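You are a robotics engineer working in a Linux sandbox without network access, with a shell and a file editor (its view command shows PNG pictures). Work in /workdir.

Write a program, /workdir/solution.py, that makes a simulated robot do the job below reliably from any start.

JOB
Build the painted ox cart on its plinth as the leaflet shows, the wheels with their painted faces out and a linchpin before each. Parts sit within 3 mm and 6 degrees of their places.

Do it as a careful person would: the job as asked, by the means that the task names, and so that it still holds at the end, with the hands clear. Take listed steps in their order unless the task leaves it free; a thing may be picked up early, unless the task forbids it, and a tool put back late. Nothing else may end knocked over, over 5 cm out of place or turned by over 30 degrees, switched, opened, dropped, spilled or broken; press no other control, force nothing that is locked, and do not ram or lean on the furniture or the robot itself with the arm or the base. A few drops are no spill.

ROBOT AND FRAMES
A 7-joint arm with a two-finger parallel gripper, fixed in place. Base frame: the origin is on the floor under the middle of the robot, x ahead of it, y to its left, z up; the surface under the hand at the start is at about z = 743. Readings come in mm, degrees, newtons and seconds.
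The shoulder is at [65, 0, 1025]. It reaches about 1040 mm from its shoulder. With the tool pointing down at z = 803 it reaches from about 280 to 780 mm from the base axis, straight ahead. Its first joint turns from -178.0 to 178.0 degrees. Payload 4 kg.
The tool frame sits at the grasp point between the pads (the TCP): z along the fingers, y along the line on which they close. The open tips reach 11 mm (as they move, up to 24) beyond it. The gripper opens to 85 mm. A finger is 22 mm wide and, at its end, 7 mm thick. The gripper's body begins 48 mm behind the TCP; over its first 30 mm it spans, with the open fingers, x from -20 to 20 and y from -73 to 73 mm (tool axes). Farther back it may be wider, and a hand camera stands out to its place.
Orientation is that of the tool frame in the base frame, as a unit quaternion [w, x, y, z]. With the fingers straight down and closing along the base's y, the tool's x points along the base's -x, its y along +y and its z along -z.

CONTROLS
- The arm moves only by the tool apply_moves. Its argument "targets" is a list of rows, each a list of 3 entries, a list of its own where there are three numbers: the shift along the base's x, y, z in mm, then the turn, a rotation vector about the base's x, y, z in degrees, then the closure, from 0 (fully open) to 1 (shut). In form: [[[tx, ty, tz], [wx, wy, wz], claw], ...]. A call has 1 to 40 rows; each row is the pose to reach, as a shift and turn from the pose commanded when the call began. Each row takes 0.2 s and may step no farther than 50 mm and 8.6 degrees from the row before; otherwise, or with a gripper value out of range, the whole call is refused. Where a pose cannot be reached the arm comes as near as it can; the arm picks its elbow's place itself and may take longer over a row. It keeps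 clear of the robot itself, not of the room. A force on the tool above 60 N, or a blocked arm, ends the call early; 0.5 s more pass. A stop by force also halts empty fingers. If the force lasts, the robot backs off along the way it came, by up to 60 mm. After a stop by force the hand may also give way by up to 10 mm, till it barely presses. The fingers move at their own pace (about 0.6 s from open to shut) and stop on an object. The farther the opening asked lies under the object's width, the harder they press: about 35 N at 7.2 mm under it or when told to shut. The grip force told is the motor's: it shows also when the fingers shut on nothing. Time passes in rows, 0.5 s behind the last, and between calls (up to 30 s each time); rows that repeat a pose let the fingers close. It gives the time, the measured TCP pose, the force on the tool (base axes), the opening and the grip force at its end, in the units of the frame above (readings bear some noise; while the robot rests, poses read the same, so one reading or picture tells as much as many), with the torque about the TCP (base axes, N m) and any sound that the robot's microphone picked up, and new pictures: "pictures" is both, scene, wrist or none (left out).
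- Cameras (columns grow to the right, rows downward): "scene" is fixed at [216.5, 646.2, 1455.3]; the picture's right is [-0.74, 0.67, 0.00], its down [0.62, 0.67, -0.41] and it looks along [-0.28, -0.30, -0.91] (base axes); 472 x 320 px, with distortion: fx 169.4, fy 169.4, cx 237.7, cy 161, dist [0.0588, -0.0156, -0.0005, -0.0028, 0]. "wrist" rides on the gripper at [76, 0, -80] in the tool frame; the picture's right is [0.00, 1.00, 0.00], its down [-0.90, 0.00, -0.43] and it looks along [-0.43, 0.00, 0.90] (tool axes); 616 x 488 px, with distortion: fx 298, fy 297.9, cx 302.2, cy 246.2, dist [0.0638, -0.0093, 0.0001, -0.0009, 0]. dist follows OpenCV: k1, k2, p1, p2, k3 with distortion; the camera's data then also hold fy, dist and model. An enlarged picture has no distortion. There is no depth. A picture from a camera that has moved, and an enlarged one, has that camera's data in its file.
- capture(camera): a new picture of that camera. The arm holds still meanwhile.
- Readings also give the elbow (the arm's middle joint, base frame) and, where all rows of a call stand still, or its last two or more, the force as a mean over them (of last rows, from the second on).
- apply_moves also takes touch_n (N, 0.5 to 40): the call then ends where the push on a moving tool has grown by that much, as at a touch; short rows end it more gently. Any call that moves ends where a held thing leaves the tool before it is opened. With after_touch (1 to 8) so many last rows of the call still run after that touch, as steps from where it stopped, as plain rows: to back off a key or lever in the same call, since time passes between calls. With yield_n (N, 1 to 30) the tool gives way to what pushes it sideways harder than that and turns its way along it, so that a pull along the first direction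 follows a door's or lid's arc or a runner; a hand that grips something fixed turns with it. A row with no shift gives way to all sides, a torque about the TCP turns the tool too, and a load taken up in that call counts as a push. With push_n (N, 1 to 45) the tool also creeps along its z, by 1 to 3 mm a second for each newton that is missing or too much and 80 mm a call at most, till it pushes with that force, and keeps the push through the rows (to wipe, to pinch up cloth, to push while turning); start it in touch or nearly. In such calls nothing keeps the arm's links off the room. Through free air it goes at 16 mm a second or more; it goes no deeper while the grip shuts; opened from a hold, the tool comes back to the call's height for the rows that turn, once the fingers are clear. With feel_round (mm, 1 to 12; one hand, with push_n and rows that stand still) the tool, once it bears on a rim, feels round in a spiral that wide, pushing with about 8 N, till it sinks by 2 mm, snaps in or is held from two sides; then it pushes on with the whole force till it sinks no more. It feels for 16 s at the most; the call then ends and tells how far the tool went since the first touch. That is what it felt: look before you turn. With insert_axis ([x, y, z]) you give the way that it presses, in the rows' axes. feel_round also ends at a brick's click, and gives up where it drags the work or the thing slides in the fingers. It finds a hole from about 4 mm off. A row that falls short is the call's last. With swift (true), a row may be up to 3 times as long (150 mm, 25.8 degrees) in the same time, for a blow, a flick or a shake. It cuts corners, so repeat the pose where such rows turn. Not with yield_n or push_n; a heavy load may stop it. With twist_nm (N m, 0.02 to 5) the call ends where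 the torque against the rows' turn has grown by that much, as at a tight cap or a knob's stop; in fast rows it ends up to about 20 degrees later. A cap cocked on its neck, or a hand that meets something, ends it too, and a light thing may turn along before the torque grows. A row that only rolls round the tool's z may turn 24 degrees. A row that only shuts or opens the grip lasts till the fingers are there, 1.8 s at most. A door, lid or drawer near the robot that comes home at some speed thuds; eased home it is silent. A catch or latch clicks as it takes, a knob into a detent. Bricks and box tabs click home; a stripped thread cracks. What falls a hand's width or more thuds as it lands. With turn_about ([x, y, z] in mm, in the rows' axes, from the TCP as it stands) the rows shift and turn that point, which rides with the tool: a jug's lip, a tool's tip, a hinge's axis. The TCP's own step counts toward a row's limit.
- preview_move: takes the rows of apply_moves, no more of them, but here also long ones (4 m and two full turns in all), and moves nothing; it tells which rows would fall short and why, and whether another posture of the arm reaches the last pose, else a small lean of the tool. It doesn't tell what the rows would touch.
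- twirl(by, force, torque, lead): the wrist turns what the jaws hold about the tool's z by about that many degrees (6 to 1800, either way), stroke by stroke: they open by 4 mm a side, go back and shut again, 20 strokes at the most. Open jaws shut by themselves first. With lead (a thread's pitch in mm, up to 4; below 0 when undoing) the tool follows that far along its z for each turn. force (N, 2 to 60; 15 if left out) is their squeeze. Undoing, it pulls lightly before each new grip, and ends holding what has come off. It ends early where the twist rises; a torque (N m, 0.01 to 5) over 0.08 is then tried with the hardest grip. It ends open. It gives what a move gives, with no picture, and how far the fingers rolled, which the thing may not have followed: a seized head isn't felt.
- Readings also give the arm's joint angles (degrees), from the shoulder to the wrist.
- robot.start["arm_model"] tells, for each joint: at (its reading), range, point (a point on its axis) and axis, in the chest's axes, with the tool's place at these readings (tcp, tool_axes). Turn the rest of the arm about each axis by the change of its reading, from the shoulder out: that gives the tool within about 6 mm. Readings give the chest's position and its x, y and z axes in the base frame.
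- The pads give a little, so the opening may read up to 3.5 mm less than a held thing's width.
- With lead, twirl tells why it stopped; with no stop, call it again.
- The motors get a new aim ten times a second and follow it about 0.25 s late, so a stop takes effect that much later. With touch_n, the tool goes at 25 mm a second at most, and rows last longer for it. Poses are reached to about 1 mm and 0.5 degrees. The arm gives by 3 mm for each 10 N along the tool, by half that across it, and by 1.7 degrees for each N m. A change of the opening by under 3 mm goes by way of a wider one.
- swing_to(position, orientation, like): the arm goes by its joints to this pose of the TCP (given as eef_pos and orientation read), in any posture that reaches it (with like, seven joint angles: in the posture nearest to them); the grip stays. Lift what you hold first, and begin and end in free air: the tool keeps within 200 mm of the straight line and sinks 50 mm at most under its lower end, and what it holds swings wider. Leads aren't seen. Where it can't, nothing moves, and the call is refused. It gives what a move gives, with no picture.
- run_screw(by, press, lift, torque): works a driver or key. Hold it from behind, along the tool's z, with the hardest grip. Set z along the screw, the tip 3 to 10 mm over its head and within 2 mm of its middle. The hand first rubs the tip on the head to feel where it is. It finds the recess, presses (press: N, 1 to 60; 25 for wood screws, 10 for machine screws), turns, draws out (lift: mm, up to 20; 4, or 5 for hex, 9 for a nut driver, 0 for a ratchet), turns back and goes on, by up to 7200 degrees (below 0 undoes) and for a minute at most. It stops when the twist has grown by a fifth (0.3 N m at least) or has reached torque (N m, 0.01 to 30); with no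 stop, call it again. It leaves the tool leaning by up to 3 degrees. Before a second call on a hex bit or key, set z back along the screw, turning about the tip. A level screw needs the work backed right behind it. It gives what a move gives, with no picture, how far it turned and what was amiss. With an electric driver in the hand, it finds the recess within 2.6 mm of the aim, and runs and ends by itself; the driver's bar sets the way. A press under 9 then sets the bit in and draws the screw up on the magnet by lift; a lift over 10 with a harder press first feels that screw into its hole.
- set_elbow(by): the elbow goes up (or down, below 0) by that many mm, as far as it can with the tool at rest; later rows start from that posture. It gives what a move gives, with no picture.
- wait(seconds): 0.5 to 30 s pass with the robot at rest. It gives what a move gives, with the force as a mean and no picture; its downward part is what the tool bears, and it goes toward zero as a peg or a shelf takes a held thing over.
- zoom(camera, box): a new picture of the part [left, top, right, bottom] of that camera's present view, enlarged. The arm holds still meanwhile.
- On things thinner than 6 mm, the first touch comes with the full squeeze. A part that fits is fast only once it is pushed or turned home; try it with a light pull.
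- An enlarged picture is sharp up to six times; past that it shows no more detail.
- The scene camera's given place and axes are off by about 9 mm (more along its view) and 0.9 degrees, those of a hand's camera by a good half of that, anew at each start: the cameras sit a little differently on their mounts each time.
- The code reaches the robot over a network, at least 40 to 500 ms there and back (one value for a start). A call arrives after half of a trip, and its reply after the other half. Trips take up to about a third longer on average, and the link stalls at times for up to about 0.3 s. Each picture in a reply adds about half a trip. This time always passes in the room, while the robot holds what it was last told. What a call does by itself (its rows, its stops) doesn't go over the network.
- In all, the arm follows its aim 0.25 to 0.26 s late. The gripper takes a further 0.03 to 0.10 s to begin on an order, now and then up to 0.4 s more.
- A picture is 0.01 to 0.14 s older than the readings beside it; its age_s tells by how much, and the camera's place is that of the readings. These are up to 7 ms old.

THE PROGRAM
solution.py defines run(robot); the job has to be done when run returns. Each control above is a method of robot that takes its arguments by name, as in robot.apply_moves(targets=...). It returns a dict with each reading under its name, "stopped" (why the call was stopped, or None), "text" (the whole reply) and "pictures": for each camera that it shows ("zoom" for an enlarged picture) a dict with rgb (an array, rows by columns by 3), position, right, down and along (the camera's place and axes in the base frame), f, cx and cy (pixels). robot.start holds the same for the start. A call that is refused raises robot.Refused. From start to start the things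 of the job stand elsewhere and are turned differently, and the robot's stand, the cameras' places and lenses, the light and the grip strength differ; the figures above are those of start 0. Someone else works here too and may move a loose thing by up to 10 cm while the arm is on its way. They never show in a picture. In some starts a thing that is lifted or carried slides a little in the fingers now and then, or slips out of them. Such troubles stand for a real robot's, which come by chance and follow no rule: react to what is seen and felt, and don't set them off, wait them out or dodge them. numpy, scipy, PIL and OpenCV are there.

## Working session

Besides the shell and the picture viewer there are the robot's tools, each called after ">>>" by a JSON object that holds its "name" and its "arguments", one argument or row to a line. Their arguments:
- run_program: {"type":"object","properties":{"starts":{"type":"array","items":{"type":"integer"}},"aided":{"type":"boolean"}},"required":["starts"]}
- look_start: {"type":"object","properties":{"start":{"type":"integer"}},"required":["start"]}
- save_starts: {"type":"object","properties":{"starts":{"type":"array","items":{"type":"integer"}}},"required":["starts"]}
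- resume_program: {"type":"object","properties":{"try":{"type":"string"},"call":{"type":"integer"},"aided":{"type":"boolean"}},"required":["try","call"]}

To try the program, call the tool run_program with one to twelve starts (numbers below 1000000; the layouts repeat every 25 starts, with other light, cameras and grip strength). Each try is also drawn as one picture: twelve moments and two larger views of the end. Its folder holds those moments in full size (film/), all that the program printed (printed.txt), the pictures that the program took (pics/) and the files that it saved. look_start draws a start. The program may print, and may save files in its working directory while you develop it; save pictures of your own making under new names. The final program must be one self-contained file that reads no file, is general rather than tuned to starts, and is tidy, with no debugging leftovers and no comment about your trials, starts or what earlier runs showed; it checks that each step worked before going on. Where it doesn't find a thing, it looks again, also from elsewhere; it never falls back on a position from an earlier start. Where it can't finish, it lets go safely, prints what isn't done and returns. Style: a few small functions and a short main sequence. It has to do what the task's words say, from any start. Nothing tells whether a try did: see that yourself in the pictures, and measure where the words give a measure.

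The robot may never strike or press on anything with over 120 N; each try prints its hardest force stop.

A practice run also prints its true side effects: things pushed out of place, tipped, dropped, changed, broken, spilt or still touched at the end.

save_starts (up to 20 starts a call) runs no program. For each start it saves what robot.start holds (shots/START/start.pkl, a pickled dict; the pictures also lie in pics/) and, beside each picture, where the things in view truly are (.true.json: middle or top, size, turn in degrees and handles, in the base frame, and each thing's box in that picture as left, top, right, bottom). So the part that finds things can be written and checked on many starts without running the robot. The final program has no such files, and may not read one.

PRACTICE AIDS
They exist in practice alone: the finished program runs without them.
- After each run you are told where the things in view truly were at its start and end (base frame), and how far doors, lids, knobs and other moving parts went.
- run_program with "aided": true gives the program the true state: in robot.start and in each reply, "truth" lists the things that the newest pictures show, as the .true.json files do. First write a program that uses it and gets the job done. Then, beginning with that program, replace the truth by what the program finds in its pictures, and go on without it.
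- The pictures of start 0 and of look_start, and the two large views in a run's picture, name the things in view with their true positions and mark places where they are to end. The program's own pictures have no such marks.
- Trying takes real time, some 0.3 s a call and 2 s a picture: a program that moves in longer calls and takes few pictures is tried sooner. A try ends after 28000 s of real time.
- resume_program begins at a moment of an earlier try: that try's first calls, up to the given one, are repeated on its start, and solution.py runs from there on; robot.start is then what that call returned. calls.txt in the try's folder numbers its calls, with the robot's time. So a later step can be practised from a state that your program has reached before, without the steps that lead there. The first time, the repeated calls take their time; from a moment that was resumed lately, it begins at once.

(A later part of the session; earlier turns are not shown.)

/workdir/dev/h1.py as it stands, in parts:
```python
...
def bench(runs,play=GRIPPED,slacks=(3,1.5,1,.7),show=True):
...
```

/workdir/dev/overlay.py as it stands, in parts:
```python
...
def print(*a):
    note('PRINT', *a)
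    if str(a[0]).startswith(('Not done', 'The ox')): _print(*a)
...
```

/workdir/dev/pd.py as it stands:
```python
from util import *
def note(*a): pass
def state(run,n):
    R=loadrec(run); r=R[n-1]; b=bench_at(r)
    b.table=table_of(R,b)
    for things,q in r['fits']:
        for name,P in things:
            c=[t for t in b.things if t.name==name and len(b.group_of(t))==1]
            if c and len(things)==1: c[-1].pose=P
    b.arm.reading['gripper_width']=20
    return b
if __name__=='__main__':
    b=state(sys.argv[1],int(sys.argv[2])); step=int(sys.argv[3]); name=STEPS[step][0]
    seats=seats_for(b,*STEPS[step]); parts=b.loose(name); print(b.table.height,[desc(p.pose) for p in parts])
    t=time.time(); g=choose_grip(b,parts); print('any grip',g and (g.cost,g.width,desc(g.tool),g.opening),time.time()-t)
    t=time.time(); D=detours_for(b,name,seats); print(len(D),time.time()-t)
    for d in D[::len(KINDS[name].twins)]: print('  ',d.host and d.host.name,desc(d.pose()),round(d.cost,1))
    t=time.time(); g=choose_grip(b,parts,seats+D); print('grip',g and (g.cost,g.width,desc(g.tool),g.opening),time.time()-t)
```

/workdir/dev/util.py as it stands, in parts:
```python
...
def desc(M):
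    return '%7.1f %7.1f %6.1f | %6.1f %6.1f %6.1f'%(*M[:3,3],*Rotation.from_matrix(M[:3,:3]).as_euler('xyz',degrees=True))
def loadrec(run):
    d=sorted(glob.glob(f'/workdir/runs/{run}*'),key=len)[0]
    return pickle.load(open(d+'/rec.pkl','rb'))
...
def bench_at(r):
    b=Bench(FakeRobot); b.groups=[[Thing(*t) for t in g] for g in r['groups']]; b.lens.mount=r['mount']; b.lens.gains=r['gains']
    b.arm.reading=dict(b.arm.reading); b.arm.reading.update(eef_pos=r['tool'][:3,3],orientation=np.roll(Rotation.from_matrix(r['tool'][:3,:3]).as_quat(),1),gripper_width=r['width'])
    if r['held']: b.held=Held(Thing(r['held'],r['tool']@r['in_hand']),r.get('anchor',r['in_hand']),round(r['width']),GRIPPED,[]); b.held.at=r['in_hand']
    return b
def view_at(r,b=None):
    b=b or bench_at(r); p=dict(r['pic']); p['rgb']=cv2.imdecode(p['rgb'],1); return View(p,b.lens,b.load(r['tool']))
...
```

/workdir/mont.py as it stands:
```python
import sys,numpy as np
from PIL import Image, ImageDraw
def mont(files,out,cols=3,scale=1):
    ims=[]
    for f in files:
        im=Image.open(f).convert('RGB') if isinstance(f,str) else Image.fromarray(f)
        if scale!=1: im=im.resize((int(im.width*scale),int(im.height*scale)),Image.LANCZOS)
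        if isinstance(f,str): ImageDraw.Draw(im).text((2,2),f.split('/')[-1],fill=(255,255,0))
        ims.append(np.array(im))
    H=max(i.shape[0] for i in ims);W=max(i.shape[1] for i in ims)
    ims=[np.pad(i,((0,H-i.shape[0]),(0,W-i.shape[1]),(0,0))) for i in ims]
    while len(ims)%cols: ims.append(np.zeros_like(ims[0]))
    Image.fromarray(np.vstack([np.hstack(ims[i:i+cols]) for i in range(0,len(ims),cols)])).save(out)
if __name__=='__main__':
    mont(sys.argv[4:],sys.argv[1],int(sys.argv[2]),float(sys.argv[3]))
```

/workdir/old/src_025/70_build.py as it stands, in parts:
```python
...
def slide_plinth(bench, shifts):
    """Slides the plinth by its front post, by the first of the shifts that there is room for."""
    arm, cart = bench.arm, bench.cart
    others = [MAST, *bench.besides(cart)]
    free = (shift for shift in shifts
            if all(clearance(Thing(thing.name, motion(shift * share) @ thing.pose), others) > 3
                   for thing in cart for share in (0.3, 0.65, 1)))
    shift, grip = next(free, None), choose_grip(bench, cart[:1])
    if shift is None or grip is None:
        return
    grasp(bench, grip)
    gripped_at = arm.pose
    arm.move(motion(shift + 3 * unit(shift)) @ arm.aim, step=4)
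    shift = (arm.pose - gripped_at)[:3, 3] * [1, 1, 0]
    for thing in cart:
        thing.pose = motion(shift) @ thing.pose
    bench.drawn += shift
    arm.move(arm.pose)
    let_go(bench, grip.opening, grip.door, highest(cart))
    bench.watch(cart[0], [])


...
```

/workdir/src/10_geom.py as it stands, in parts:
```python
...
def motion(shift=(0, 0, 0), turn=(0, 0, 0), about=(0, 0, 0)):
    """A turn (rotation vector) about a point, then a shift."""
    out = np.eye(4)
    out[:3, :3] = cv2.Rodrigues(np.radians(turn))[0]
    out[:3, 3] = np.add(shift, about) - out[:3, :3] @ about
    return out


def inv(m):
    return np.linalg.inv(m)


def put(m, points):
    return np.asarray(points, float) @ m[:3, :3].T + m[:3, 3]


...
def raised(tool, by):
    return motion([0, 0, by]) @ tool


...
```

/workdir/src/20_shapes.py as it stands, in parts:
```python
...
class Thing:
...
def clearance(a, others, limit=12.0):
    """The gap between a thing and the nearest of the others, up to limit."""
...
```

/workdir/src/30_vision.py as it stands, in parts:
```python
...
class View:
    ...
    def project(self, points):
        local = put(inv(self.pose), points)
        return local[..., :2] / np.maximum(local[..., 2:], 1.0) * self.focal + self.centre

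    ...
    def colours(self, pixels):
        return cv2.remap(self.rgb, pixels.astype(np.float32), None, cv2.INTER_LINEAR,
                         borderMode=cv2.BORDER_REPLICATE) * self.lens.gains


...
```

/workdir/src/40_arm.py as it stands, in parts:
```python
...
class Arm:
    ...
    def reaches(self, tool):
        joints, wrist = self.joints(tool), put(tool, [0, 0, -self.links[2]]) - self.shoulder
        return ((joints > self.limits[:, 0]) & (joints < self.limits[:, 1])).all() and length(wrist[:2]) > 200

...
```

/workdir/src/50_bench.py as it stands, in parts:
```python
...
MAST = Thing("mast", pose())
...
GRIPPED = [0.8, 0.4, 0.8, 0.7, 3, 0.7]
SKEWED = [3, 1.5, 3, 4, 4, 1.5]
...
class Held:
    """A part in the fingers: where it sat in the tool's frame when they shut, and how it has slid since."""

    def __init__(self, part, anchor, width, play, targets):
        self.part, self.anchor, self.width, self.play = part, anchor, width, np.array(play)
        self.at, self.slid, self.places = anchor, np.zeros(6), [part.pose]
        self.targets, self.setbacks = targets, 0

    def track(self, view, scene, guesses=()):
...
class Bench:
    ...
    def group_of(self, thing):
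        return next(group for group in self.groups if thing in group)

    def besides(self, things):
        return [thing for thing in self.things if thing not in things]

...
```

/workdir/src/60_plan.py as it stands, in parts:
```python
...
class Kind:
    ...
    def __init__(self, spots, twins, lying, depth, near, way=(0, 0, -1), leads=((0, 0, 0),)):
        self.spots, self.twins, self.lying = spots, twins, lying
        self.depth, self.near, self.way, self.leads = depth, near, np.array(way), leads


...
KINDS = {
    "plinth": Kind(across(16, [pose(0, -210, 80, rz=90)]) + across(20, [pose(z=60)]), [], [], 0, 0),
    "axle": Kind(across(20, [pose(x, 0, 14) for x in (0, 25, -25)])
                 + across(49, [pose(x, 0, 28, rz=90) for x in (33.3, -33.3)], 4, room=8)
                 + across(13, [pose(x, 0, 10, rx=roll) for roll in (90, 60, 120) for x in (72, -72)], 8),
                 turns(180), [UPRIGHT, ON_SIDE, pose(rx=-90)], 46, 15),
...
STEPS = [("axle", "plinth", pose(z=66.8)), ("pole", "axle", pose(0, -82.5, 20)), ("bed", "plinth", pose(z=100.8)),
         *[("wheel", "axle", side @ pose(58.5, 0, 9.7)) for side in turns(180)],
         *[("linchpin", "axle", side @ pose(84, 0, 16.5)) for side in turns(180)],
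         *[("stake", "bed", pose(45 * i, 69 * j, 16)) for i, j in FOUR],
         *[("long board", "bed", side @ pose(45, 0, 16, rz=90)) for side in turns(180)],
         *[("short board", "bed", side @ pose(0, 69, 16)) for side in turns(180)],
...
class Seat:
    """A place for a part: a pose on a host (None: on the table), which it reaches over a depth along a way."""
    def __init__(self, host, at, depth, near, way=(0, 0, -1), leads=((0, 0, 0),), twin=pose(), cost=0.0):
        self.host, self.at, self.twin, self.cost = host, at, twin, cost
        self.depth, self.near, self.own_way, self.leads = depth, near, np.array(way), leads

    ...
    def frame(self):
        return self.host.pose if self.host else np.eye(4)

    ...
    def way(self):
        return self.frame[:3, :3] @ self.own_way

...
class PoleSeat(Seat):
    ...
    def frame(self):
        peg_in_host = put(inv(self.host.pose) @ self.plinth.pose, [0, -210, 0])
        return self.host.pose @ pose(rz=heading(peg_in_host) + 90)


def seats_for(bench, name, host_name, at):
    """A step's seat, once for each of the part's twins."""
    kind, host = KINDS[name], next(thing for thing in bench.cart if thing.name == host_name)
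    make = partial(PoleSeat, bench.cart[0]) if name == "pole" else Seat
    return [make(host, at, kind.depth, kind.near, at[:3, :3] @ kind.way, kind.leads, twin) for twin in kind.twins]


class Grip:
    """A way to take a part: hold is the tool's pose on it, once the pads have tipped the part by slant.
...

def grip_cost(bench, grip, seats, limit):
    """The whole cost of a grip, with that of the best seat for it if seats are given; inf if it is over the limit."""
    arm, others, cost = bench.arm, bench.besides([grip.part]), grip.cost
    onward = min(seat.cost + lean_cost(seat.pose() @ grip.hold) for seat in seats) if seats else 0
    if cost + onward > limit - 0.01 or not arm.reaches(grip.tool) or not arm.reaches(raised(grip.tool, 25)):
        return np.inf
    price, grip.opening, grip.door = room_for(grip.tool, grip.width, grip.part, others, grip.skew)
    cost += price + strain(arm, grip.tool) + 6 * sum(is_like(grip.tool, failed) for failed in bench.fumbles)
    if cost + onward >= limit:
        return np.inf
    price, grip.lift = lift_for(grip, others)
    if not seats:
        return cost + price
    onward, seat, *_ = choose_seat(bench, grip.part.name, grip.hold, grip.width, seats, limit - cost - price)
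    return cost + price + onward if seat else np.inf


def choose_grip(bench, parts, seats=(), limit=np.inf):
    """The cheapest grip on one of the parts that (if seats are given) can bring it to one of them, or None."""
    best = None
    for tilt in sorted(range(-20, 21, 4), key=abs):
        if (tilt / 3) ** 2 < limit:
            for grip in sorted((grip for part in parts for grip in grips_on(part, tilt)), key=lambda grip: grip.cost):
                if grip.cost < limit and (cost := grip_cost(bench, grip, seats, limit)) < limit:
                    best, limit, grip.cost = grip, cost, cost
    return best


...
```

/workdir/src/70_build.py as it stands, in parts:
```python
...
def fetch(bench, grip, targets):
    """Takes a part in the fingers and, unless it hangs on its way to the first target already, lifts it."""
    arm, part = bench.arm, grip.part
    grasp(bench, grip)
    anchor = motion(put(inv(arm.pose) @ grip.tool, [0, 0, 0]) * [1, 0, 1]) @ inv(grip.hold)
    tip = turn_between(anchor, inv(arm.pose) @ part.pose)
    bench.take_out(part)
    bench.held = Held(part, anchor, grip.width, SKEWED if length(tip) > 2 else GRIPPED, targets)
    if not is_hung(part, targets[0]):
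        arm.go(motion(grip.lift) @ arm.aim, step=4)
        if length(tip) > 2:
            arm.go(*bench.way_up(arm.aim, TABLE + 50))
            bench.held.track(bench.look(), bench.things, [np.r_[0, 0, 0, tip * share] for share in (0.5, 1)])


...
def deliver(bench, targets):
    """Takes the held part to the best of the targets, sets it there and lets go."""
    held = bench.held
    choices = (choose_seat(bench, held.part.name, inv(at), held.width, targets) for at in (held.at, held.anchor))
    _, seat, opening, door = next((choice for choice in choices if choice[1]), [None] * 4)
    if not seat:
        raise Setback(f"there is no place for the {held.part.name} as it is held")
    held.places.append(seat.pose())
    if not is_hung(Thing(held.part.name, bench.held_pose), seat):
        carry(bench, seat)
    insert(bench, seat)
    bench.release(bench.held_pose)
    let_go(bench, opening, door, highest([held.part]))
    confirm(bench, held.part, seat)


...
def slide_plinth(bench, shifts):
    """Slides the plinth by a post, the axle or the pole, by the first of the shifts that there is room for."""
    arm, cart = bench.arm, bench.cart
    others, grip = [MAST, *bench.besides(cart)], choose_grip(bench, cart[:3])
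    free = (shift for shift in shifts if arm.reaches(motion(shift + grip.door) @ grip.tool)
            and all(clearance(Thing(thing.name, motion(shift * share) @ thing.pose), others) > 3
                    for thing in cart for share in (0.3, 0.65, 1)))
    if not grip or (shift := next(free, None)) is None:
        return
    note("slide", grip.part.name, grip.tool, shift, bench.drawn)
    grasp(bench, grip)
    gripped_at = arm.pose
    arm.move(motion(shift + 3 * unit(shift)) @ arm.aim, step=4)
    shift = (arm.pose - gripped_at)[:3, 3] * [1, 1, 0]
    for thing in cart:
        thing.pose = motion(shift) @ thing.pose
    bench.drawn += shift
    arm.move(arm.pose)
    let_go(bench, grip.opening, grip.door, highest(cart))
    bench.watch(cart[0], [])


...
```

View /workdir/tmp/a.png

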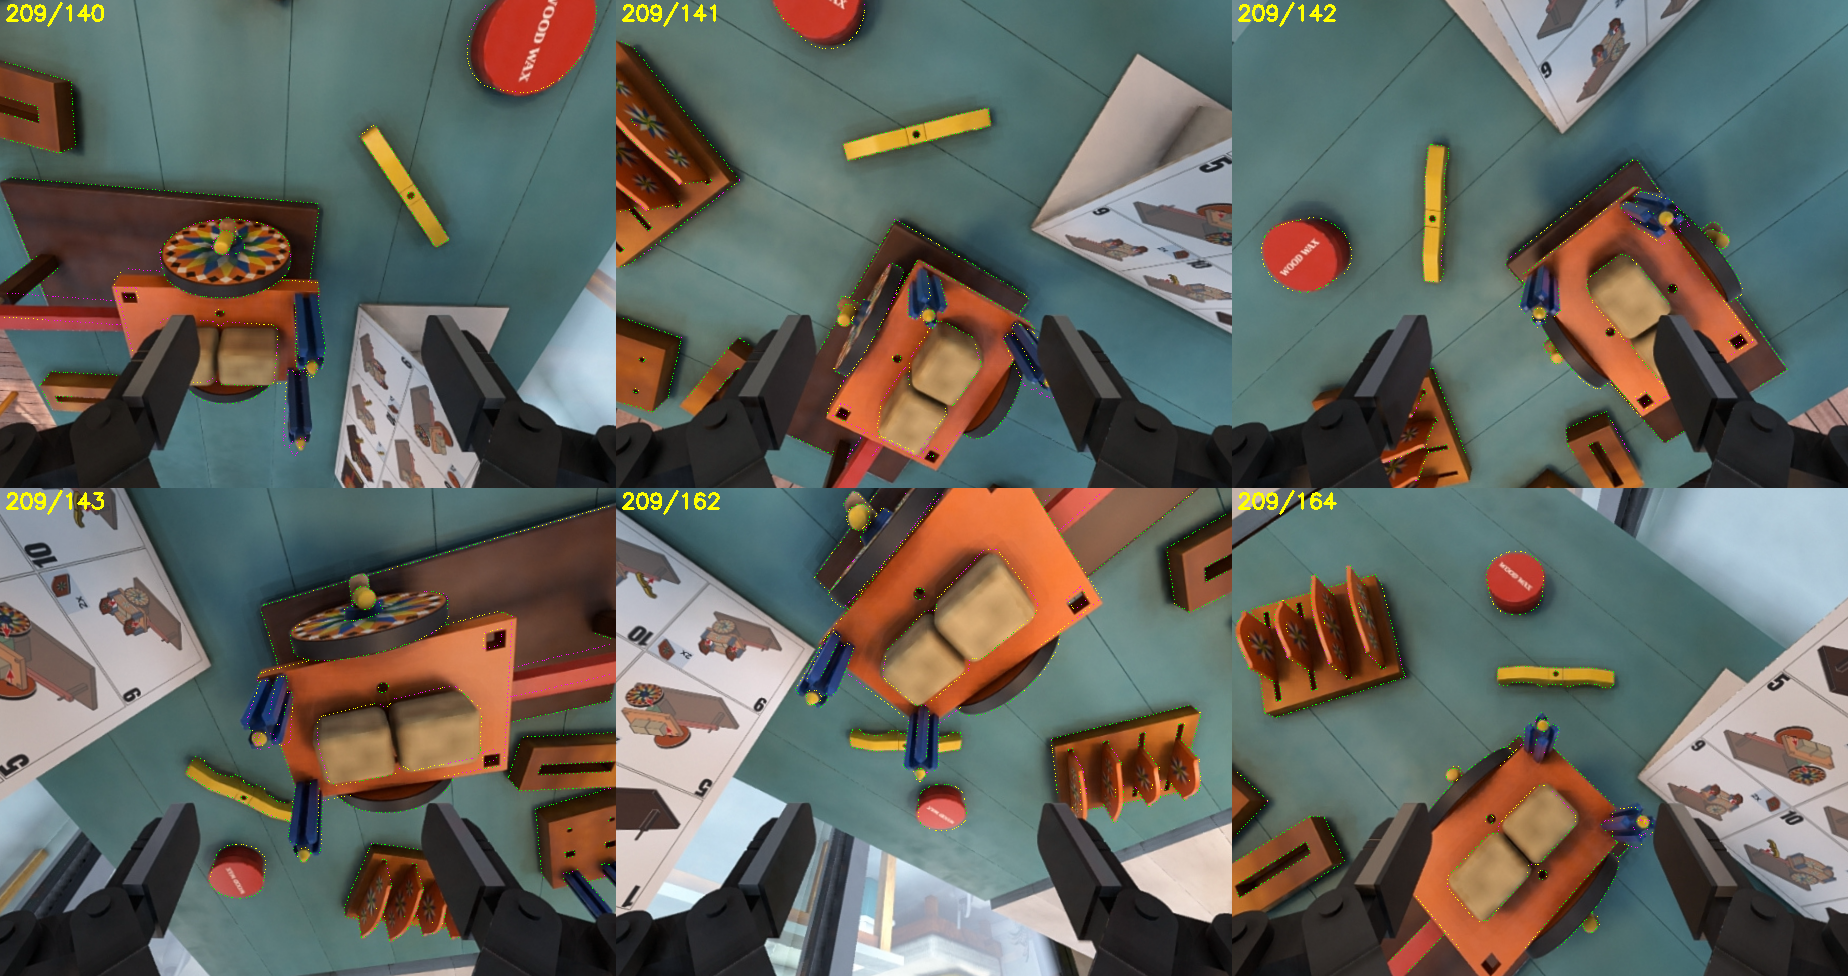

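```bash
cd /workdir && grep -B9 "plinth is not where" runs/027_start209/log.txt | cut -c1-170; grep -A14 "^1147\|^114[0-9]" runs/027_start209/log.txt | grep -v "fit\|look" | cut -c1-200 | head -20
```

```text
 860.0 c403      fit [104] plinth 9 q 0.77 n 462 [ 0.05  0.09  0.    0.    0.   -0.05]
 860.0 c403      fit [102, 103, 104] plinth 9 q 0.83 n 1178 [-0.01 -0.06  0.    0.    0.    0.02]
 860.0 c403      fit [103, 104] bed 1 q 0.79 n 543 [-0.02 -0.01  0.    0.    0.    0.03]
 862.9 c404    . apply (1, [0.2, -0.3, -2.0], 1.0) {'touch_n': 5} [555.9 434.6 921.7 | 179.7 -72.0 -45.5] e [-0.3  0.6  0.1] w18.1 F [0.6, 0.5, 0.6] 
 864.9 c405    . apply (21, [0.0, 0.0, -26.1], 1.0) {'touch_n': 3} [556.8 433.8 917.2 | 179.9 -72.0 -45.8] e [ 0.6 -0.2 21.7] w18.1 F [0.1, 1.4, 1.4] stopped in row 7: th
 864.9 c406   look 105 
 864.9 c406   held 105 stake [ 0.4  0.2 -0.3  0.2 -1.8  0. ] 
 864.9 c406      fit [105] plinth 9 q 0.24 n 460 [-0.34 -2.95  0.    0.    0.    1.46]
 864.9 c406      fit [105] plinth 9 q 0.23 n 456 [-0.43 -3.07  0.    0.    0.    1.48]
 864.9 c406 PRINT Setback: the plinth is not where it was.
--
 912.2 c426      fit [110] plinth 9 q 0.80 n 456 [ 0.29 -0.36  0.    0.    0.   -0.11]
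 912.2 c426      fit [108, 109, 110] plinth 9 q 0.78 n 1194 [-0.13  0.2   0.    0.    0.    0.02]
 912.2 c426      fit [109, 110] bed 1 q 0.77 n 537 [ 0.11 -0.16  0.    0.    0.    0.04]
 915.2 c427    . apply (1, [0.3, -0.3, -2.4], 1.0) {'touch_n': 5} [555.8 434.0 921.6 | 178.4 -72.5 -44.7] e [-0.3 -0.1  0.1] w18.1 F [0.1, -0.1, 0.0] 
 917.2 c428    . apply (21, [0.0, 0.0, -26.3], 1.0) {'touch_n': 3} [556.5 434.4 917.2 | 178.7 -72.5 -44.9] e [ 0.4  0.3 22. ] w18.1 F [-0.2, 0.2, 0.9] stopped in row 7: t
 917.2 c429   look 111 
 917.2 c429   held 111 stake [ 0.3  0.2 -0.2  0.2 -1.4  0. ] 
 917.2 c429      fit [111] plinth 9 q 0.31 n 462 [1.83 0.23 0.   0.   0.   0.98]
 917.2 c429      fit [111] plinth 9 q 0.35 n 462 [2.39 0.09 0.   0.   0.   1.31]
 917.2 c429 PRINT Setback: the plinth is not where it was.
1140.7 c542    . apply (3, [-1.8, 1.6, -6.9], 1.0) {'touch_n': 5} [555.2 433.7 929.7 | 179.7 49.7 134.9] e [-0.5 -0.1  0.2] w18.3 F [-0.5, 0.9, 0.4] 
1140.7 c543   held 134 stake [-0.1  0.1 -0.9  0.1 -0.6 -0. ] 
1144.1 c544    . apply (1, [-0.2, -0.5, -2.3], 1.0) {'touch_n': 5} [555.3 433.6 927.3 | 179.6 49.7 134.7] e [-0.2  0.2  0.1] w18.3 F [1.2, -0.1, 0.2] 
1146.1 c545    . apply (21, [0.0, 0.0, -26.1], 1.0) {'touch_n': 3} [555.5 434.1 921.5 | 179.7 49.6 134.8] e [-0.   0.7 20.4] w18.3 F [0.0, -0.4, -0.2] stopped in row 7: the force on the tool changed b
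1146.1 c546   held 135 stake [-0.1 -0.2 -1.   0.2 -1.  -0. ] 
1154.0 c547    . apply (2, [0.0, 0.0, 0.0], 1.0) {'push_n': 2.5, 'feel_round': 3, 'insert_axis': [0.0, 0.0, -1.0]} [557.3 431.9 913.1 | 179.1 50.1 134.6] e [ 1.8 -1.5 -8.4] w18.3 F [1.0, -0.2, 0.7] st
1154.0 c547      TEXT time: 1154.0 / eef_pos: [557.3, 431.9, 913.1] / orientation: [0.393, 0.347, 0.837, -0.157] / ft_force: [1.0, -0.2, 0.7] / mean force: [0.04, 0.03, 1.97] / ft_torque: [-0.01, 0.03
1154.0 c548   held 136 stake [-0.  -0.1 -0.9  0.1 -0.6 -0. ] 
1154.0 c548 gap 11.32 3.01 [-2.7 -0.3 3.0 | -0.5 0.7 0.3] [-0.04 -0.06 -0.93  0.11 -0.63 -0.02] True
1157.1 c549    . apply (2, [0.0, 0.0, 0.0], 0.6)  [557.3 431.9 913.1 | 179.1 49.9 134.6] e [0. 0. 0.] w33.8 F [-0.3, 0.1, 0.4] 
1159.0 c550    . apply (7, [0.0, 0.0, 25.0], 0.6) {'touch_n': 8} [556.8 432.0 938.3 | 179.1 49.9 134.6] e [-0.5  0.1  0.2] w33.8 F [-0.6, 0.8, 0.7] 
1160.2 c551    . apply (3, [0.0, 0.0, 48.1], 0.6)  [557.2 431.6 985.7 | 179.1 49.9 134.6] e [-0.1 -0.3 -0.5] w33.8 F [-0.4, -0.1, -1.4] 
1161.5 c553    . apply (3, [0.0, 0.0, 40.0], 0.6)  [557.0 432.2 1025.9 | 179.1 49.9 134.6] e [-0.3  0.3 -0.3] w33.8 F [0.0, 0.8, -0.6] 
1162.8 c554    . apply (2, [0.0, 0.0, 0.0], 0.0)  [557.1 432.1 1025.9 | 179.1 49.9 134.6] e [-0.2  0.2 -0.3] w85.0 F [-0.3, 0.3, -0.6] 
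```

```bash
cd /workdir && cp -r src old/src_028pre && python - <<'E'
import re
def sub(f,a,b):
    s=open(f).read(); assert s.count(a)==1,(f,a,s.count(a)); open(f,'w').write(s.replace(a,b))
B,P,U='src/50_bench.py','src/60_plan.py','src/70_build.py'
sub(B,'''    def __init__(self, part, anchor, width, play, targets):
        self.part, self.anchor, self.width, self.play = part, anchor, width, np.array(play)
        self.at, self.slid, self.places = anchor, np.zeros(6), [part.pose]
        self.targets, self.setbacks = targets, 0
''','''    def __init__(self, grip, anchor, play, targets):
        self.part, self.width, self.planned = grip.part, grip.width, inv(grip.hold)
        self.anchor, self.play, self.at, self.slid = anchor, np.array(play), anchor, np.zeros(6)
        self.targets, self.places, self.setbacks = targets, [grip.part.pose], 0
''')
sub(U,'Held(part, anchor, grip.width, SKEWED','Held(grip, anchor, SKEWED')
sub(U,'for at in (held.at, held.anchor))','for at in (held.at, held.planned))')
sub(P,'''def seats_for(bench, name, host_name, at):
    """A step's seat, once for each of the part's twins."""
    kind, host = KINDS[name], next(thing for thing in bench.cart if thing.name == host_name)
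    make = partial(PoleSeat, bench.cart[0]) if name == "pole" else Seat
''','''class BedSeat(Seat):
    """A push on its rear may leave the bed rocked backward, till one on its front or on the pole brings it down."""

    def holds(self, part, *args):
        pivot, holds = put(self.frame, [0, 10, -34]), super().holds
        return any(holds(Thing(part.name, motion(turn=rock * self.frame[:3, 0], about=pivot) @ part.pose), *args)
                   for rock in (0, 2, 4))


def seats_for(bench, name, host_name, at):
    """A step's seat, once for each of the part's twins."""
    kind, host = KINDS[name], next(thing for thing in bench.cart if thing.name == host_name)
    make = partial(PoleSeat, bench.cart[0]) if name == "pole" else BedSeat if host_name == "bed" else Seat
''')
sub(P,'''def grip_cost(bench, grip, seats, limit):''','''def grip_cost(bench, grip, seats, limit, shift):''')
sub(P,'''    if cost + onward > limit - 0.01 or not arm.reaches(grip.tool) or not arm.reaches(raised(grip.tool, 25)):
''','''    if cost + onward > limit - 0.01 or not all(map(arm.reaches, (grip.tool, raised(motion(shift) @ grip.tool, 25)))):
''')
sub(P,'''def choose_grip(bench, parts, seats=(), limit=np.inf):
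    """The cheapest grip on one of the parts that (if seats are given) can bring it to one of them, or None."""''','''def choose_grip(bench, parts, seats=(), limit=np.inf, shift=(0, 0, 0)):
    """The cheapest grip on one of the parts that can shift it so, or bring it to one of the seats; or None."""''')
sub(P,'grip_cost(bench, grip, seats, limit)) < limit','grip_cost(bench, grip, seats, limit, shift)) < limit')
sub(U,'''    others, grip = [MAST, *bench.besides(cart)], choose_grip(bench, cart[:3])
    free = (shift for shift in shifts if arm.reaches(motion(shift + grip.door) @ grip.tool)
            and all(clearance(Thing(thing.name, motion(shift * share) @ thing.pose), others) > 3
                    for thing in cart for share in (0.3, 0.65, 1)))
    if not grip or (shift := next(free, None)) is None:
        return
''','''    others = [MAST, *bench.besides(cart)]
    ways = ((choose_grip(bench, cart[:3], limit=15, shift=shift), shift) for shift in shifts
            if all(clearance(Thing(thing.name, motion(shift * share) @ thing.pose), others) > 3
                   for thing in cart for share in (0.3, 0.65, 1)))
    grip, shift = next((way for way in ways if way[0]), (None, None))
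    if not grip:
        return
''')
sub('dev/util.py',"Held(Thing(r['held'],r['tool']@r['in_hand']),r.get('anchor',r['in_hand']),round(r['width']),GRIPPED,[])","Held(Grip(Thing(r['held'],r['tool']@r['in_hand']),inv(r['anchor']),np.eye(4),0,round(r['width']),5,0),r['anchor'],GRIPPED,[])")
E
cd dev; export OMP_NUM_THREADS=1; cat > pb.py <<'E'
from pd import *
run='027_start203'; R=loadrec(run); b=state(run,len(R)); b.arm.reading['gripper_width']=85
cart=b.cart; others=[MAST,*b.besides(cart)]
drawn=np.array([-57.5,-55.6,0])
for sh in np.arange(1,0,-.1):
    shift=-drawn*sh; t=time.time(); g=choose_grip(b,cart[:3],limit=15,shift=shift)
    print(round(sh,1), g and (round(g.cost,1),desc(g.tool)), [round(min(clearance(Thing(t.name,motion(shift*s)@t.pose),others) for t in cart),1) for s in (.3,.65,1)], round(time.time()-t,1))
print([(t.name,u.name,round(clearance(t,[u]),1)) for t in cart for u in others if clearance(t,[u])<10])
b=state('027_start209',165)
st=[t for t in b.things if t.name=='stake' and len(b.group_of(t))==1][-1]; print(desc(st.pose))
for step in (7,8,9,10):
    s=seats_for(b,*STEPS[step])[0]; print(step,s.holds(st),Seat.holds(s,st))
E
python pb.py; grep -l "" /dev/null; grep -n "wheel" ../runs/027_start206/log.txt | grep "locate\|DROP\|plan" | cut -c1-170
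```

```text
1.0 (np.float64(5.4), '  404.7   313.3  858.7 |  180.0   30.0 -132.6') [np.float64(9.0), np.float64(12.0), np.float64(12.0)] 1.6
0.9 (np.float64(5.4), '  404.7   313.3  858.7 |  180.0   30.0 -132.6') [np.float64(6.7), np.float64(12.0), np.float64(12.0)] 1.3
0.8 (np.float64(5.4), '  404.7   313.3  858.7 |  180.0   30.0 -132.6') [np.float64(4.3), np.float64(12.0), np.float64(12.0)] 1.3
0.7 (np.float64(5.4), '  404.7   313.3  858.7 |  180.0   30.0 -132.6') [np.float64(1.9), np.float64(12.0), np.float64(12.0)] 1.3
0.6 (np.float64(5.4), '  404.7   313.3  858.7 |  180.0   30.0 -132.6') [np.float64(-0.5), np.float64(12.0), np.float64(12.0)] 1.4
0.5 (np.float64(5.4), '  404.7   313.3  858.7 |  180.0   30.0 -132.6') [np.float64(-1.3), np.float64(11.0), np.float64(12.0)] 1.3
0.4 (np.float64(5.4), '  404.7   313.3  858.7 |  180.0   30.0 -132.6') [np.float64(-2.9), np.float64(5.9), np.float64(12.0)] 1.4
0.3 (np.float64(5.4), '  404.7   313.3  858.7 |  180.0   30.0 -132.6') [np.float64(-2.0), np.float64(0.7), np.float64(9.0)] 1.5
0.2 (np.float64(5.4), '  404.7   313.3  858.7 |  180.0   30.0 -132.6') [np.float64(-2.5), np.float64(-2.4), np.float64(1.1)] 1.4
0.1 (np.float64(5.4), '  404.7   313.3  858.7 |  180.0   30.0 -132.6') [np.float64(-2.2), np.float64(-2.3), np.float64(-2.6)] 1.5
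[('bed', 'short board', np.float64(-1.3)), ('stake', 'short board', np.float64(-0.4)), ('stake', 'short board', np.float64(-1.1)), ('long board', 'short board', np.float64(2.7)), ('long board', 'short board', np.float64(3.0))]
  570.3   420.1  857.6 |   -0.2   -3.8 -136.4
7 False False
8 False False
9 True False
10 False False
228: 337.1 c126 plan wheel 0.66 [389.8 -300.5 872.1 | 180.0 0.0 178.5] lean 0.00 12 28 [0.0 0.0 0.0 | 0.0 0.0 -0.0] 0
246: 363.3 c137 DROPPED wheel [466.5 -103.5 975.0 | -0.1 -0.2 -90.2]
258: 393.1 c147 locate wheel [43, 44, 45, 46] 0.96 [525.6 -167.7 798.6 | -0.0 -0.0 -92.9]  t9
274: 428.3 c162 locate wheel [47, 48, 49, 50] 0.83 [525.2 -167.8 798.6 | -0.0 -0.0 -92.6]  t10
275: 428.3 c162 plan wheel 0.66 [524.9 -173.8 865.9 | -180.0 0.0 177.4] lean 0.00 12 28 [-0.0 0.0 0.0 | 0.0 0.0 0.0] 0
338: 529.2 c197 plan wheel 0.66 [351.1 74.5 872.1 | 180.0 0.0 0.1] lean 0.00 12 28 [0.0 0.0 0.0 | 0.0 0.0 0.0] 0
```

```bash
cd /workdir && grep -H "locate wheel" runs/*/log.txt | cut -c1-190 | awk '{k=$1; a[k]=$0} END {for (k in a) print a[k]}' | sort; cat dev/inject.py | head -60
```

```text
runs/023_start15/log.txt: 931.5 c395 locate wheel [130, 131, 132] 0.80 [564.7 45.5 799.7 | 0.0 20.3 -84.4] Terr [-0.5 -0.8  0.6] tilt 110 t7
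runs/023_start3/log.txt: 347.7 c154 locate wheel [43, 44, 45] 0.83 [291.8 470.6 804.8 | 0.0 -4.4 151.4] Terr [ 0.9 -0.1  0.5] tilt 86 t5
runs/024_start21/log.txt: 581.9 c278 locate wheel [86, 87, 88] 0.90 [285.1 439.6 805.4 | 0.0 4.3 147.5] Terr [1.6 0.4 0.7] tilt 94 t5
runs/024_start6/log.txt: 360.5 c153 locate wheel [47, 48, 49] 0.80 [387.3 -292.8 805.7 | 0.0 0.0 -91.1] Terr [-0.8  0.3  1.7] tilt 89 t4
runs/025_start100/log.txt: 999.0 c367 locate wheel [93, 94, 95, 96] 0.83 [521.5 296.0 761.5 | -131.4 90.0 0.0] Terr [-0.5  1.   0.5] tilt 180 t6
runs/025_start100/log.txt:1063.1 c387 locate wheel [97, 98, 99, 100] 0.86 [514.5 302.8 761.5 | -137.4 90.0 0.0] Terr [-1.5  0.8  0.5] tilt 180 t6
runs/025_start100/log.txt:1098.2 c402 locate wheel [101, 102, 103, 104] 0.84 [514.7 302.7 761.5 | -152.8 90.0 0.0] Terr [-1.3  0.7  0.5] tilt 180 t6
runs/025_start100/log.txt:1161.8 c422 locate wheel [105, 106, 107, 108] 0.87 [519.5 295.8 761.5 | -154.0 90.0 0.0] Terr [-1.5  0.8  0.5] tilt 180 t5
runs/025_start100/log.txt:1195.9 c437 locate wheel [109, 110, 111, 112] 0.85 [519.5 295.7 761.5 | -179.6 90.0 0.0] Terr [-1.5  0.7  0.5] tilt 180 t7
runs/025_start100/log.txt:1261.0 c457 locate wheel [113, 114, 115, 116] 0.86 [512.4 292.0 761.5 | 18.9 90.0 0.0]  t5
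runs/025_start100/log.txt:1295.5 c472 locate wheel [117, 118, 119, 120] 0.81 [512.5 291.7 761.5 | -0.2 90.0 0.0]  t6
runs/025_start100/log.txt:1359.2 c492 locate wheel [121, 122, 123, 124] 0.86 [504.8 291.7 761.5 | 25.0 90.0 0.0]  t5
runs/025_start100/log.txt:1393.8 c507 locate wheel [125, 126, 127, 128] 0.82 [504.9 291.6 761.5 | 27.6 90.0 0.0]  t6
runs/025_start100/log.txt:1457.2 c527 locate wheel [129, 130, 131, 132] 0.85 [511.1 287.6 761.5 | -167.6 90.0 0.0] Terr [-0.9  0.6  0.5] tilt 180 t8
runs/025_start100/log.txt:1496.1 c542 locate wheel [133, 134, 135, 136] 0.83 [511.4 287.7 761.5 | -173.4 90.0 0.0] Terr [-0.6  0.7  0.5] tilt 180 t6
runs/025_start100/log.txt:1558.7 c562 locate wheel [137, 138, 139, 140] 0.85 [507.1 294.7 761.5 | 23.2 90.0 0.0] Terr [-0.9  0.7  0.5] tilt 180 t6
runs/025_start100/log.txt:1593.9 c577 locate wheel [141, 142, 143, 144] 0.83 [507.4 294.6 761.5 | 35.2 90.0 0.0] Terr [-0.6  0.6  0.5] tilt 180 t5
runs/025_start102/log.txt: 544.3 c239 locate wheel [69, 70, 71, 72] 0.97 [603.1 -179.8 799.0 | 0.0 -0.0 -81.7] Terr [-0.6 -0.7  1. ] tilt 90 t5
runs/025_start104/log.txt: 515.8 c193 locate wheel [59, 60, 61, 62] 0.93 [477.1 166.0 804.2 | -0.0 0.0 -48.9] Terr [ 1.  -0.7  0.2] tilt 91 t7
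runs/025_start105/log.txt: 411.6 c178 locate wheel [52, 53, 54, 55] 1.00 [462.4 402.7 798.9 | 0.0 -0.0 136.7] Terr [-0.2  0.9  0.9] tilt 90 t7
runs/025_start106/log.txt: 562.7 c232 locate wheel [69, 70, 71, 72] 0.90 [553.0 -39.6 915.6 | 0.0 0.0 88.5] Terr [ 0.2 -0.6  0.6] tilt 90 t7
runs/025_start107/log.txt: 982.5 c360 locate wheel [94, 95, 96, 97] 0.81 [420.8 453.4 761.7 | -150.4 90.0 0.0] Terr [ 0.8 -0.6  0.8] tilt 180 t5
runs/025_start107/log.txt:1018.2 c375 locate wheel [98, 99, 100, 101] 0.77 [420.9 453.2 761.7 | 41.6 90.0 0.0] Terr [ 0.9 -0.8  0.8] tilt 180 t7
runs/025_start107/log.txt:1101.0 c397 locate wheel [102, 103, 104, 105] 0.83 [426.6 450.0 761.7 | 22.8 90.0 0.0] Terr [0.6 0.  0.8] tilt 180 t5
runs/025_start107/log.txt:1139.3 c414 locate wheel [106, 107, 108, 109] 0.77 [426.6 449.9 761.7 | -139.4 90.0 0.0] Terr [ 0.6 -0.1  0.8] tilt 180 t7
runs/025_start107/log.txt:1220.4 c435 locate wheel [110, 111, 112, 113] 0.84 [433.4 454.2 761.7 | -178.6 90.0 0.0]  t5
runs/025_start107/log.txt:1258.4 c452 locate wheel [114, 115, 116, 117] 0.79 [433.3 454.3 761.7 | -87.3 90.0 0.0]  t6
runs/025_start107/log.txt:1337.3 c473 locate wheel [118, 119, 120, 121] 0.81 [428.8 450.0 761.7 | 90.4 90.0 0.0]  t6
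runs/025_start107/log.txt:1376.0 c490 locate wheel [122, 123, 124, 125] 0.78 [428.9 449.9 761.7 | 32.6 90.0 0.0]  t8
runs/025_start107/log.txt:1457.6 c511 locate wheel [126, 127, 128, 129] 0.80 [429.9 457.4 761.7 | 144.7 90.0 0.0] Terr [ 0.9 -0.6  0.8] tilt 180 t6
runs/025_start107/log.txt:1496.3 c528 locate wheel [130, 131, 132, 133] 0.79 [429.8 457.4 761.7 | -164.0 90.0 0.0] Terr [ 0.8 -0.6  0.8] tilt 180 t6
runs/025_start107/log.txt:1577.4 c549 locate wheel [134, 135, 136, 137] 0.91 [507.4 512.3 761.7 | 168.7 90.0 0.0] Terr [ 1.4 -0.7  0.8] tilt 180 t5
runs/025_start107/log.txt:1615.6 c565 locate wheel [138, 139, 140, 141] 0.74 [507.1 512.3 761.7 | -95.3 90.0 0.0] Terr [ 1.1 -0.7  0.8] tilt 180 t6
runs/025_start107/log.txt:1700.4 c588 locate wheel [142, 143, 144, 145] 0.79 [507.3 504.7 761.7 | -6.2 90.0 0.0] Terr [ 1.3 -0.3  0.8] tilt 180 t7
runs/025_start107/log.txt:1740.2 c604 locate wheel [146, 147, 148, 149] 0.74 [507.1 504.7 761.7 | -163.2 90.0 0.0] Terr [ 1.1 -0.3  0.8] tilt 180 t8
runs/025_start107/log.txt:1830.0 c627 locate wheel [150, 151, 152, 153] 0.79 [514.4 506.7 761.7 | 165.2 90.0 0.0] Terr [ 1.4 -0.3  0.8] tilt 180 t8
runs/025_start107/log.txt:1870.3 c643 locate wheel [154, 155, 156, 157] 0.74 [514.2 506.6 761.7 | 27.9 90.0 0.0] Terr [ 1.2 -0.4  0.8] tilt 180 t8
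runs/025_start107/log.txt:1960.6 c666 locate wheel [158, 159, 160, 161] 0.79 [519.5 501.9 761.7 | -31.9 90.0 0.0] Terr [ 0.5 -0.1  0.8] tilt 180 t7
runs/025_start107/log.txt:1999.5 c682 locate wheel [162, 163, 164, 165] 0.73 [519.5 501.9 761.7 | -123.6 90.0 0.0] Terr [ 0.5 -0.1  0.8] tilt 180 t8
runs/025_start107/log.txt:2090.0 c705 locate wheel [166, 167, 168, 169] 0.80 [516.2 508.7 761.7 | 2.0 90.0 0.0] Terr [ 1.2 -0.3  0.8] tilt 180 t7
runs/025_start107/log.txt:2129.4 c721 locate wheel [170, 171, 172, 173] 0.74 [516.1 508.4 761.7 | -94.9 90.0 0.0] Terr [ 1.1 -0.6  0.8] tilt 180 t9
runs/025_start108/log.txt: 946.3 c363 locate wheel [89, 90] 0.66 [657.8 443.5 781.4 | -51.6 90.0 0.0] Terr [-1.2  0.5  0.5] tilt 180 t3
runs/025_start108/log.txt:1017.9 c386 locate wheel [91, 92, 93, 94] 0.72 [655.0 445.4 781.2 | -64.5 90.0 0.0] Terr [-1.   0.4  0.3] tilt 180 t7
runs/025_start108/log.txt:1043.2 c396 locate wheel [95, 96] 0.63 [655.0 445.4 781.4 | -20.8 90.0 0.0] Terr [-1.   0.4  0.5] tilt 180 t4
runs/025_start108/log.txt:1085.4 c406 locate wheel [97, 98, 99, 100] 0.99 [655.1 445.4 780.9 | -90.6 90.0 0.0] Terr [-0.9  0.4 -0.1] tilt 180 t6
runs/025_start108/log.txt:1108.5 c416 locate wheel [101, 102] 0.66 [655.0 445.6 781.5 | -44.3 90.0 0.0] Terr [-1.   0.6  0.5] tilt 180 t3
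runs/025_start108/log.txt:1168.7 c437 locate wheel [103, 104, 105, 106] 0.97 [652.6 448.8 780.8 | -31.8 90.0 0.0] Terr [-0.4  0.8 -0.2] tilt 180 t6
runs/025_start108/log.txt:1192.5 c447 locate wheel [107, 108] 0.62 [652.3 448.8 781.2 | -0.0 88.5 -13.1] Terr [-0.5  0.7  0.2] tilt 180 t3
runs/025_start108/log.txt:1232.0 c457 locate wheel [109, 110, 111, 112] 0.99 [652.6 448.8 780.9 | 107.6 90.0 0.0] Terr [-0.4  0.8 -0. ] tilt 180 t8
runs/025_start108/log.txt:1256.3 c467 locate wheel [113, 114] 0.63 [652.3 448.8 781.2 | 0.0 89.0 -11.7] Terr [-0.5  0.8  0.2] tilt 180 t3
runs/025_start108/log.txt:1295.8 c477 locate wheel [115, 116, 117, 118] 0.96 [652.7 449.0 776.2 | 0.0 86.6 -16.6] Terr [ 0.2  0.9 -4.8] tilt 180 t8
runs/025_start108/log.txt:1320.9 c487 locate wheel [119, 120] 0.64 [652.3 448.8 781.3 | -51.7 90.0 0.0] Terr [-0.7  0.8  0.3] tilt 180 t4
runs/025_start108/log.txt:1391.7 c509 locate wheel [121, 122, 123, 124] 0.75 [648.8 453.6 781.2 | 99.6 90.0 0.0] Terr [-1.2  0.6  0.3] tilt 180 t5
runs/025_start108/log.txt:1414.4 c519 locate wheel [125, 126] 0.62 [648.7 453.8 781.1 | 132.8 90.0 0.0] Terr [-1.3  0.8  0.2] tilt 180 t4
runs/025_start108/log.txt:1456.0 c529 locate wheel [127, 128, 129, 130] 0.93 [648.2 453.9 781.2 | -0.0 85.7 -19.3] Terr [-1.1  0.7  0.3] tilt 180 t9
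runs/025_start108/log.txt:1481.8 c539 locate wheel [131, 132] 0.62 [648.7 453.8 781.4 | -2.7 90.0 0.0] Terr [-1.3  0.8  0.5] tilt 180 t5
runs/025_start109/log.txt: 702.3 c280 locate wheel [83, 84, 85, 86] 0.82 [510.8 380.7 819.4 | 0.0 0.0 134.1] Terr [1.6 0.1 0.4] tilt 90 t7
runs/025_start110/log.txt: 333.1 c155 locate wheel [46, 47, 48, 49] 0.75 [519.6 108.6 813.5 | 0.0 -17.9 -40.3] Terr [ 0.1 -0.9  1.2] tilt 72 t5
runs/025_start111/log.txt: 475.1 c209 locate wheel [59, 60, 61, 62] 0.80 [174.8 357.8 806.0 | -0.0 3.9 126.7] Terr [ 0.5 -0.   1.4] tilt 94 t7
runs/027_start206/log.txt: 428.3 c162 locate wheel [47, 48, 49, 50] 0.83 [525.2 -167.8 798.6 | -0.0 -0.0 -92.6]  t10


# ======== forced drops (development only) ========
DROP_P = {'axle': .4, 'pole': .4, 'bed': .1, 'wheel': .55, 'linchpin': .35, 'stake': .15, 'long board': .7, 'short board': .7, 'yoke': .7}
_D = dict(rng=None, held=None, left=None, done=set())
_call2 = Arm.call
def _c2(self, control, aim, **k):
    b = _S['bench']
    if _D['rng'] is None: _D['rng'] = np.random.default_rng(int(self.robot.start['pictures']['wrist']['rgb'].sum()))
    rng = _D['rng']
    if b.held is not _D['held']:
        _D['held'] = b.held; _D['left'] = None
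        if b.held and id(b.held.part) not in _D['done']:
            _D['done'].add(id(b.held.part))
            if rng.random() < DROP_P[b.held.part.name]: _D['left'] = int(rng.choice([1, 2, 2, 3, 3, 4, 4, 5, 6, 7, 8]))
    if _D['left'] is not None:
        _D['left'] -= 1
        if _D['left'] <= 0 and 'push_n' not in k:
            _D['left'] = None
            op = float(np.clip(1 - (self.width + 9) / 85, 0, 1))
            if control == 'swing_to':
                _call2(self, control, aim, **k)
                d = np.r_[rng.normal(size=2) * 10, 0]
                rows = [[(d * i).tolist(), [0, 0, 0], op] for i in (1, 2, 3, 3)]
            else:
                rows = k['targets']; j = int(rng.integers(len(rows)))
                rows = rows[:j] + [[r[0], r[1], op] for r in rows[j:j + 3]]
                rows = (rows + rows[-1:])[:40]
            to = motion(rows[-1][0], rows[-1][1], self.aim[:3, 3]) @ self.aim
            note('INJECT', b.held.part.name, control)
            self.closure = op
            _call2(self, 'apply_moves', to, targets=rows)
            raise Slip('forced')
    return _call2(self, control, aim, **k)
Arm.call = _c2

def build(bench):
    while undone(bench):
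        step = undone(bench)[0]; n = 0; name = STEPS[step][0]
        while undone(bench) and step == undone(bench)[0] and n < 15:
            attempt(bench, advance); n += 1
            if sum('not found' in m for m in _D.get('msgs', [])[-4:]) > 1: break
        if step in undone(bench):
            note('SKIP', step, name); _D['skip'] = 1; _D['msgs'] = []; _print('skip', name)
            if step < 3: return
            if bench.held: attempt(bench, set_down)
            bench.doubted.clear(); bench.fumbles.clear()
            for p in bench.strayed(name)[:1] or bench.loose(name)[:1]: bench.take_out(p)
            bench.mounted[Thing(name, pose(z=-1000))] = step
_inspect = inspect
def inspect(bench):
    if not _D.get('skip'): _inspect(bench)
_print2 = print
def print(*a):
    _D.setdefault('msgs', []).append(str(a[0])); _print2(*a)
```

```bash
cd /workdir/dev && export OMP_NUM_THREADS=1 && cat > hw.py <<'E'
from util import *
ims=[]
for run,ns in (('025_start100',(97,98,99,100)),('025_start107',(98,99,100,101))):
  R=loadrec(run)
  P=[f for f in R[ns[-1]-1]['fits'] if f[0][0][0]=='wheel'][-1][0][0][1]
  for n in ns:
    r=R[n-1]; b=bench_at(r); v=view_at(r,b)
    s=np.arange(-62,62,.3); X,Y=np.meshgrid(s,s)
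    pts=np.dstack([P[0,3]+X,P[1,3]-Y,np.full_like(X,P[2,3])])
    im=np.clip(v.colours(v.project(pts)),0,255).astype(np.uint8)
    c=len(s)//2
    for rad in (7,): cv2.circle(im,(c,c),int(rad/.3),(0,255,0),1)
    ims.append(im)
mont(ims,'../tmp/a.png',4)
E
python hw.py
```

```text
(no output)
```

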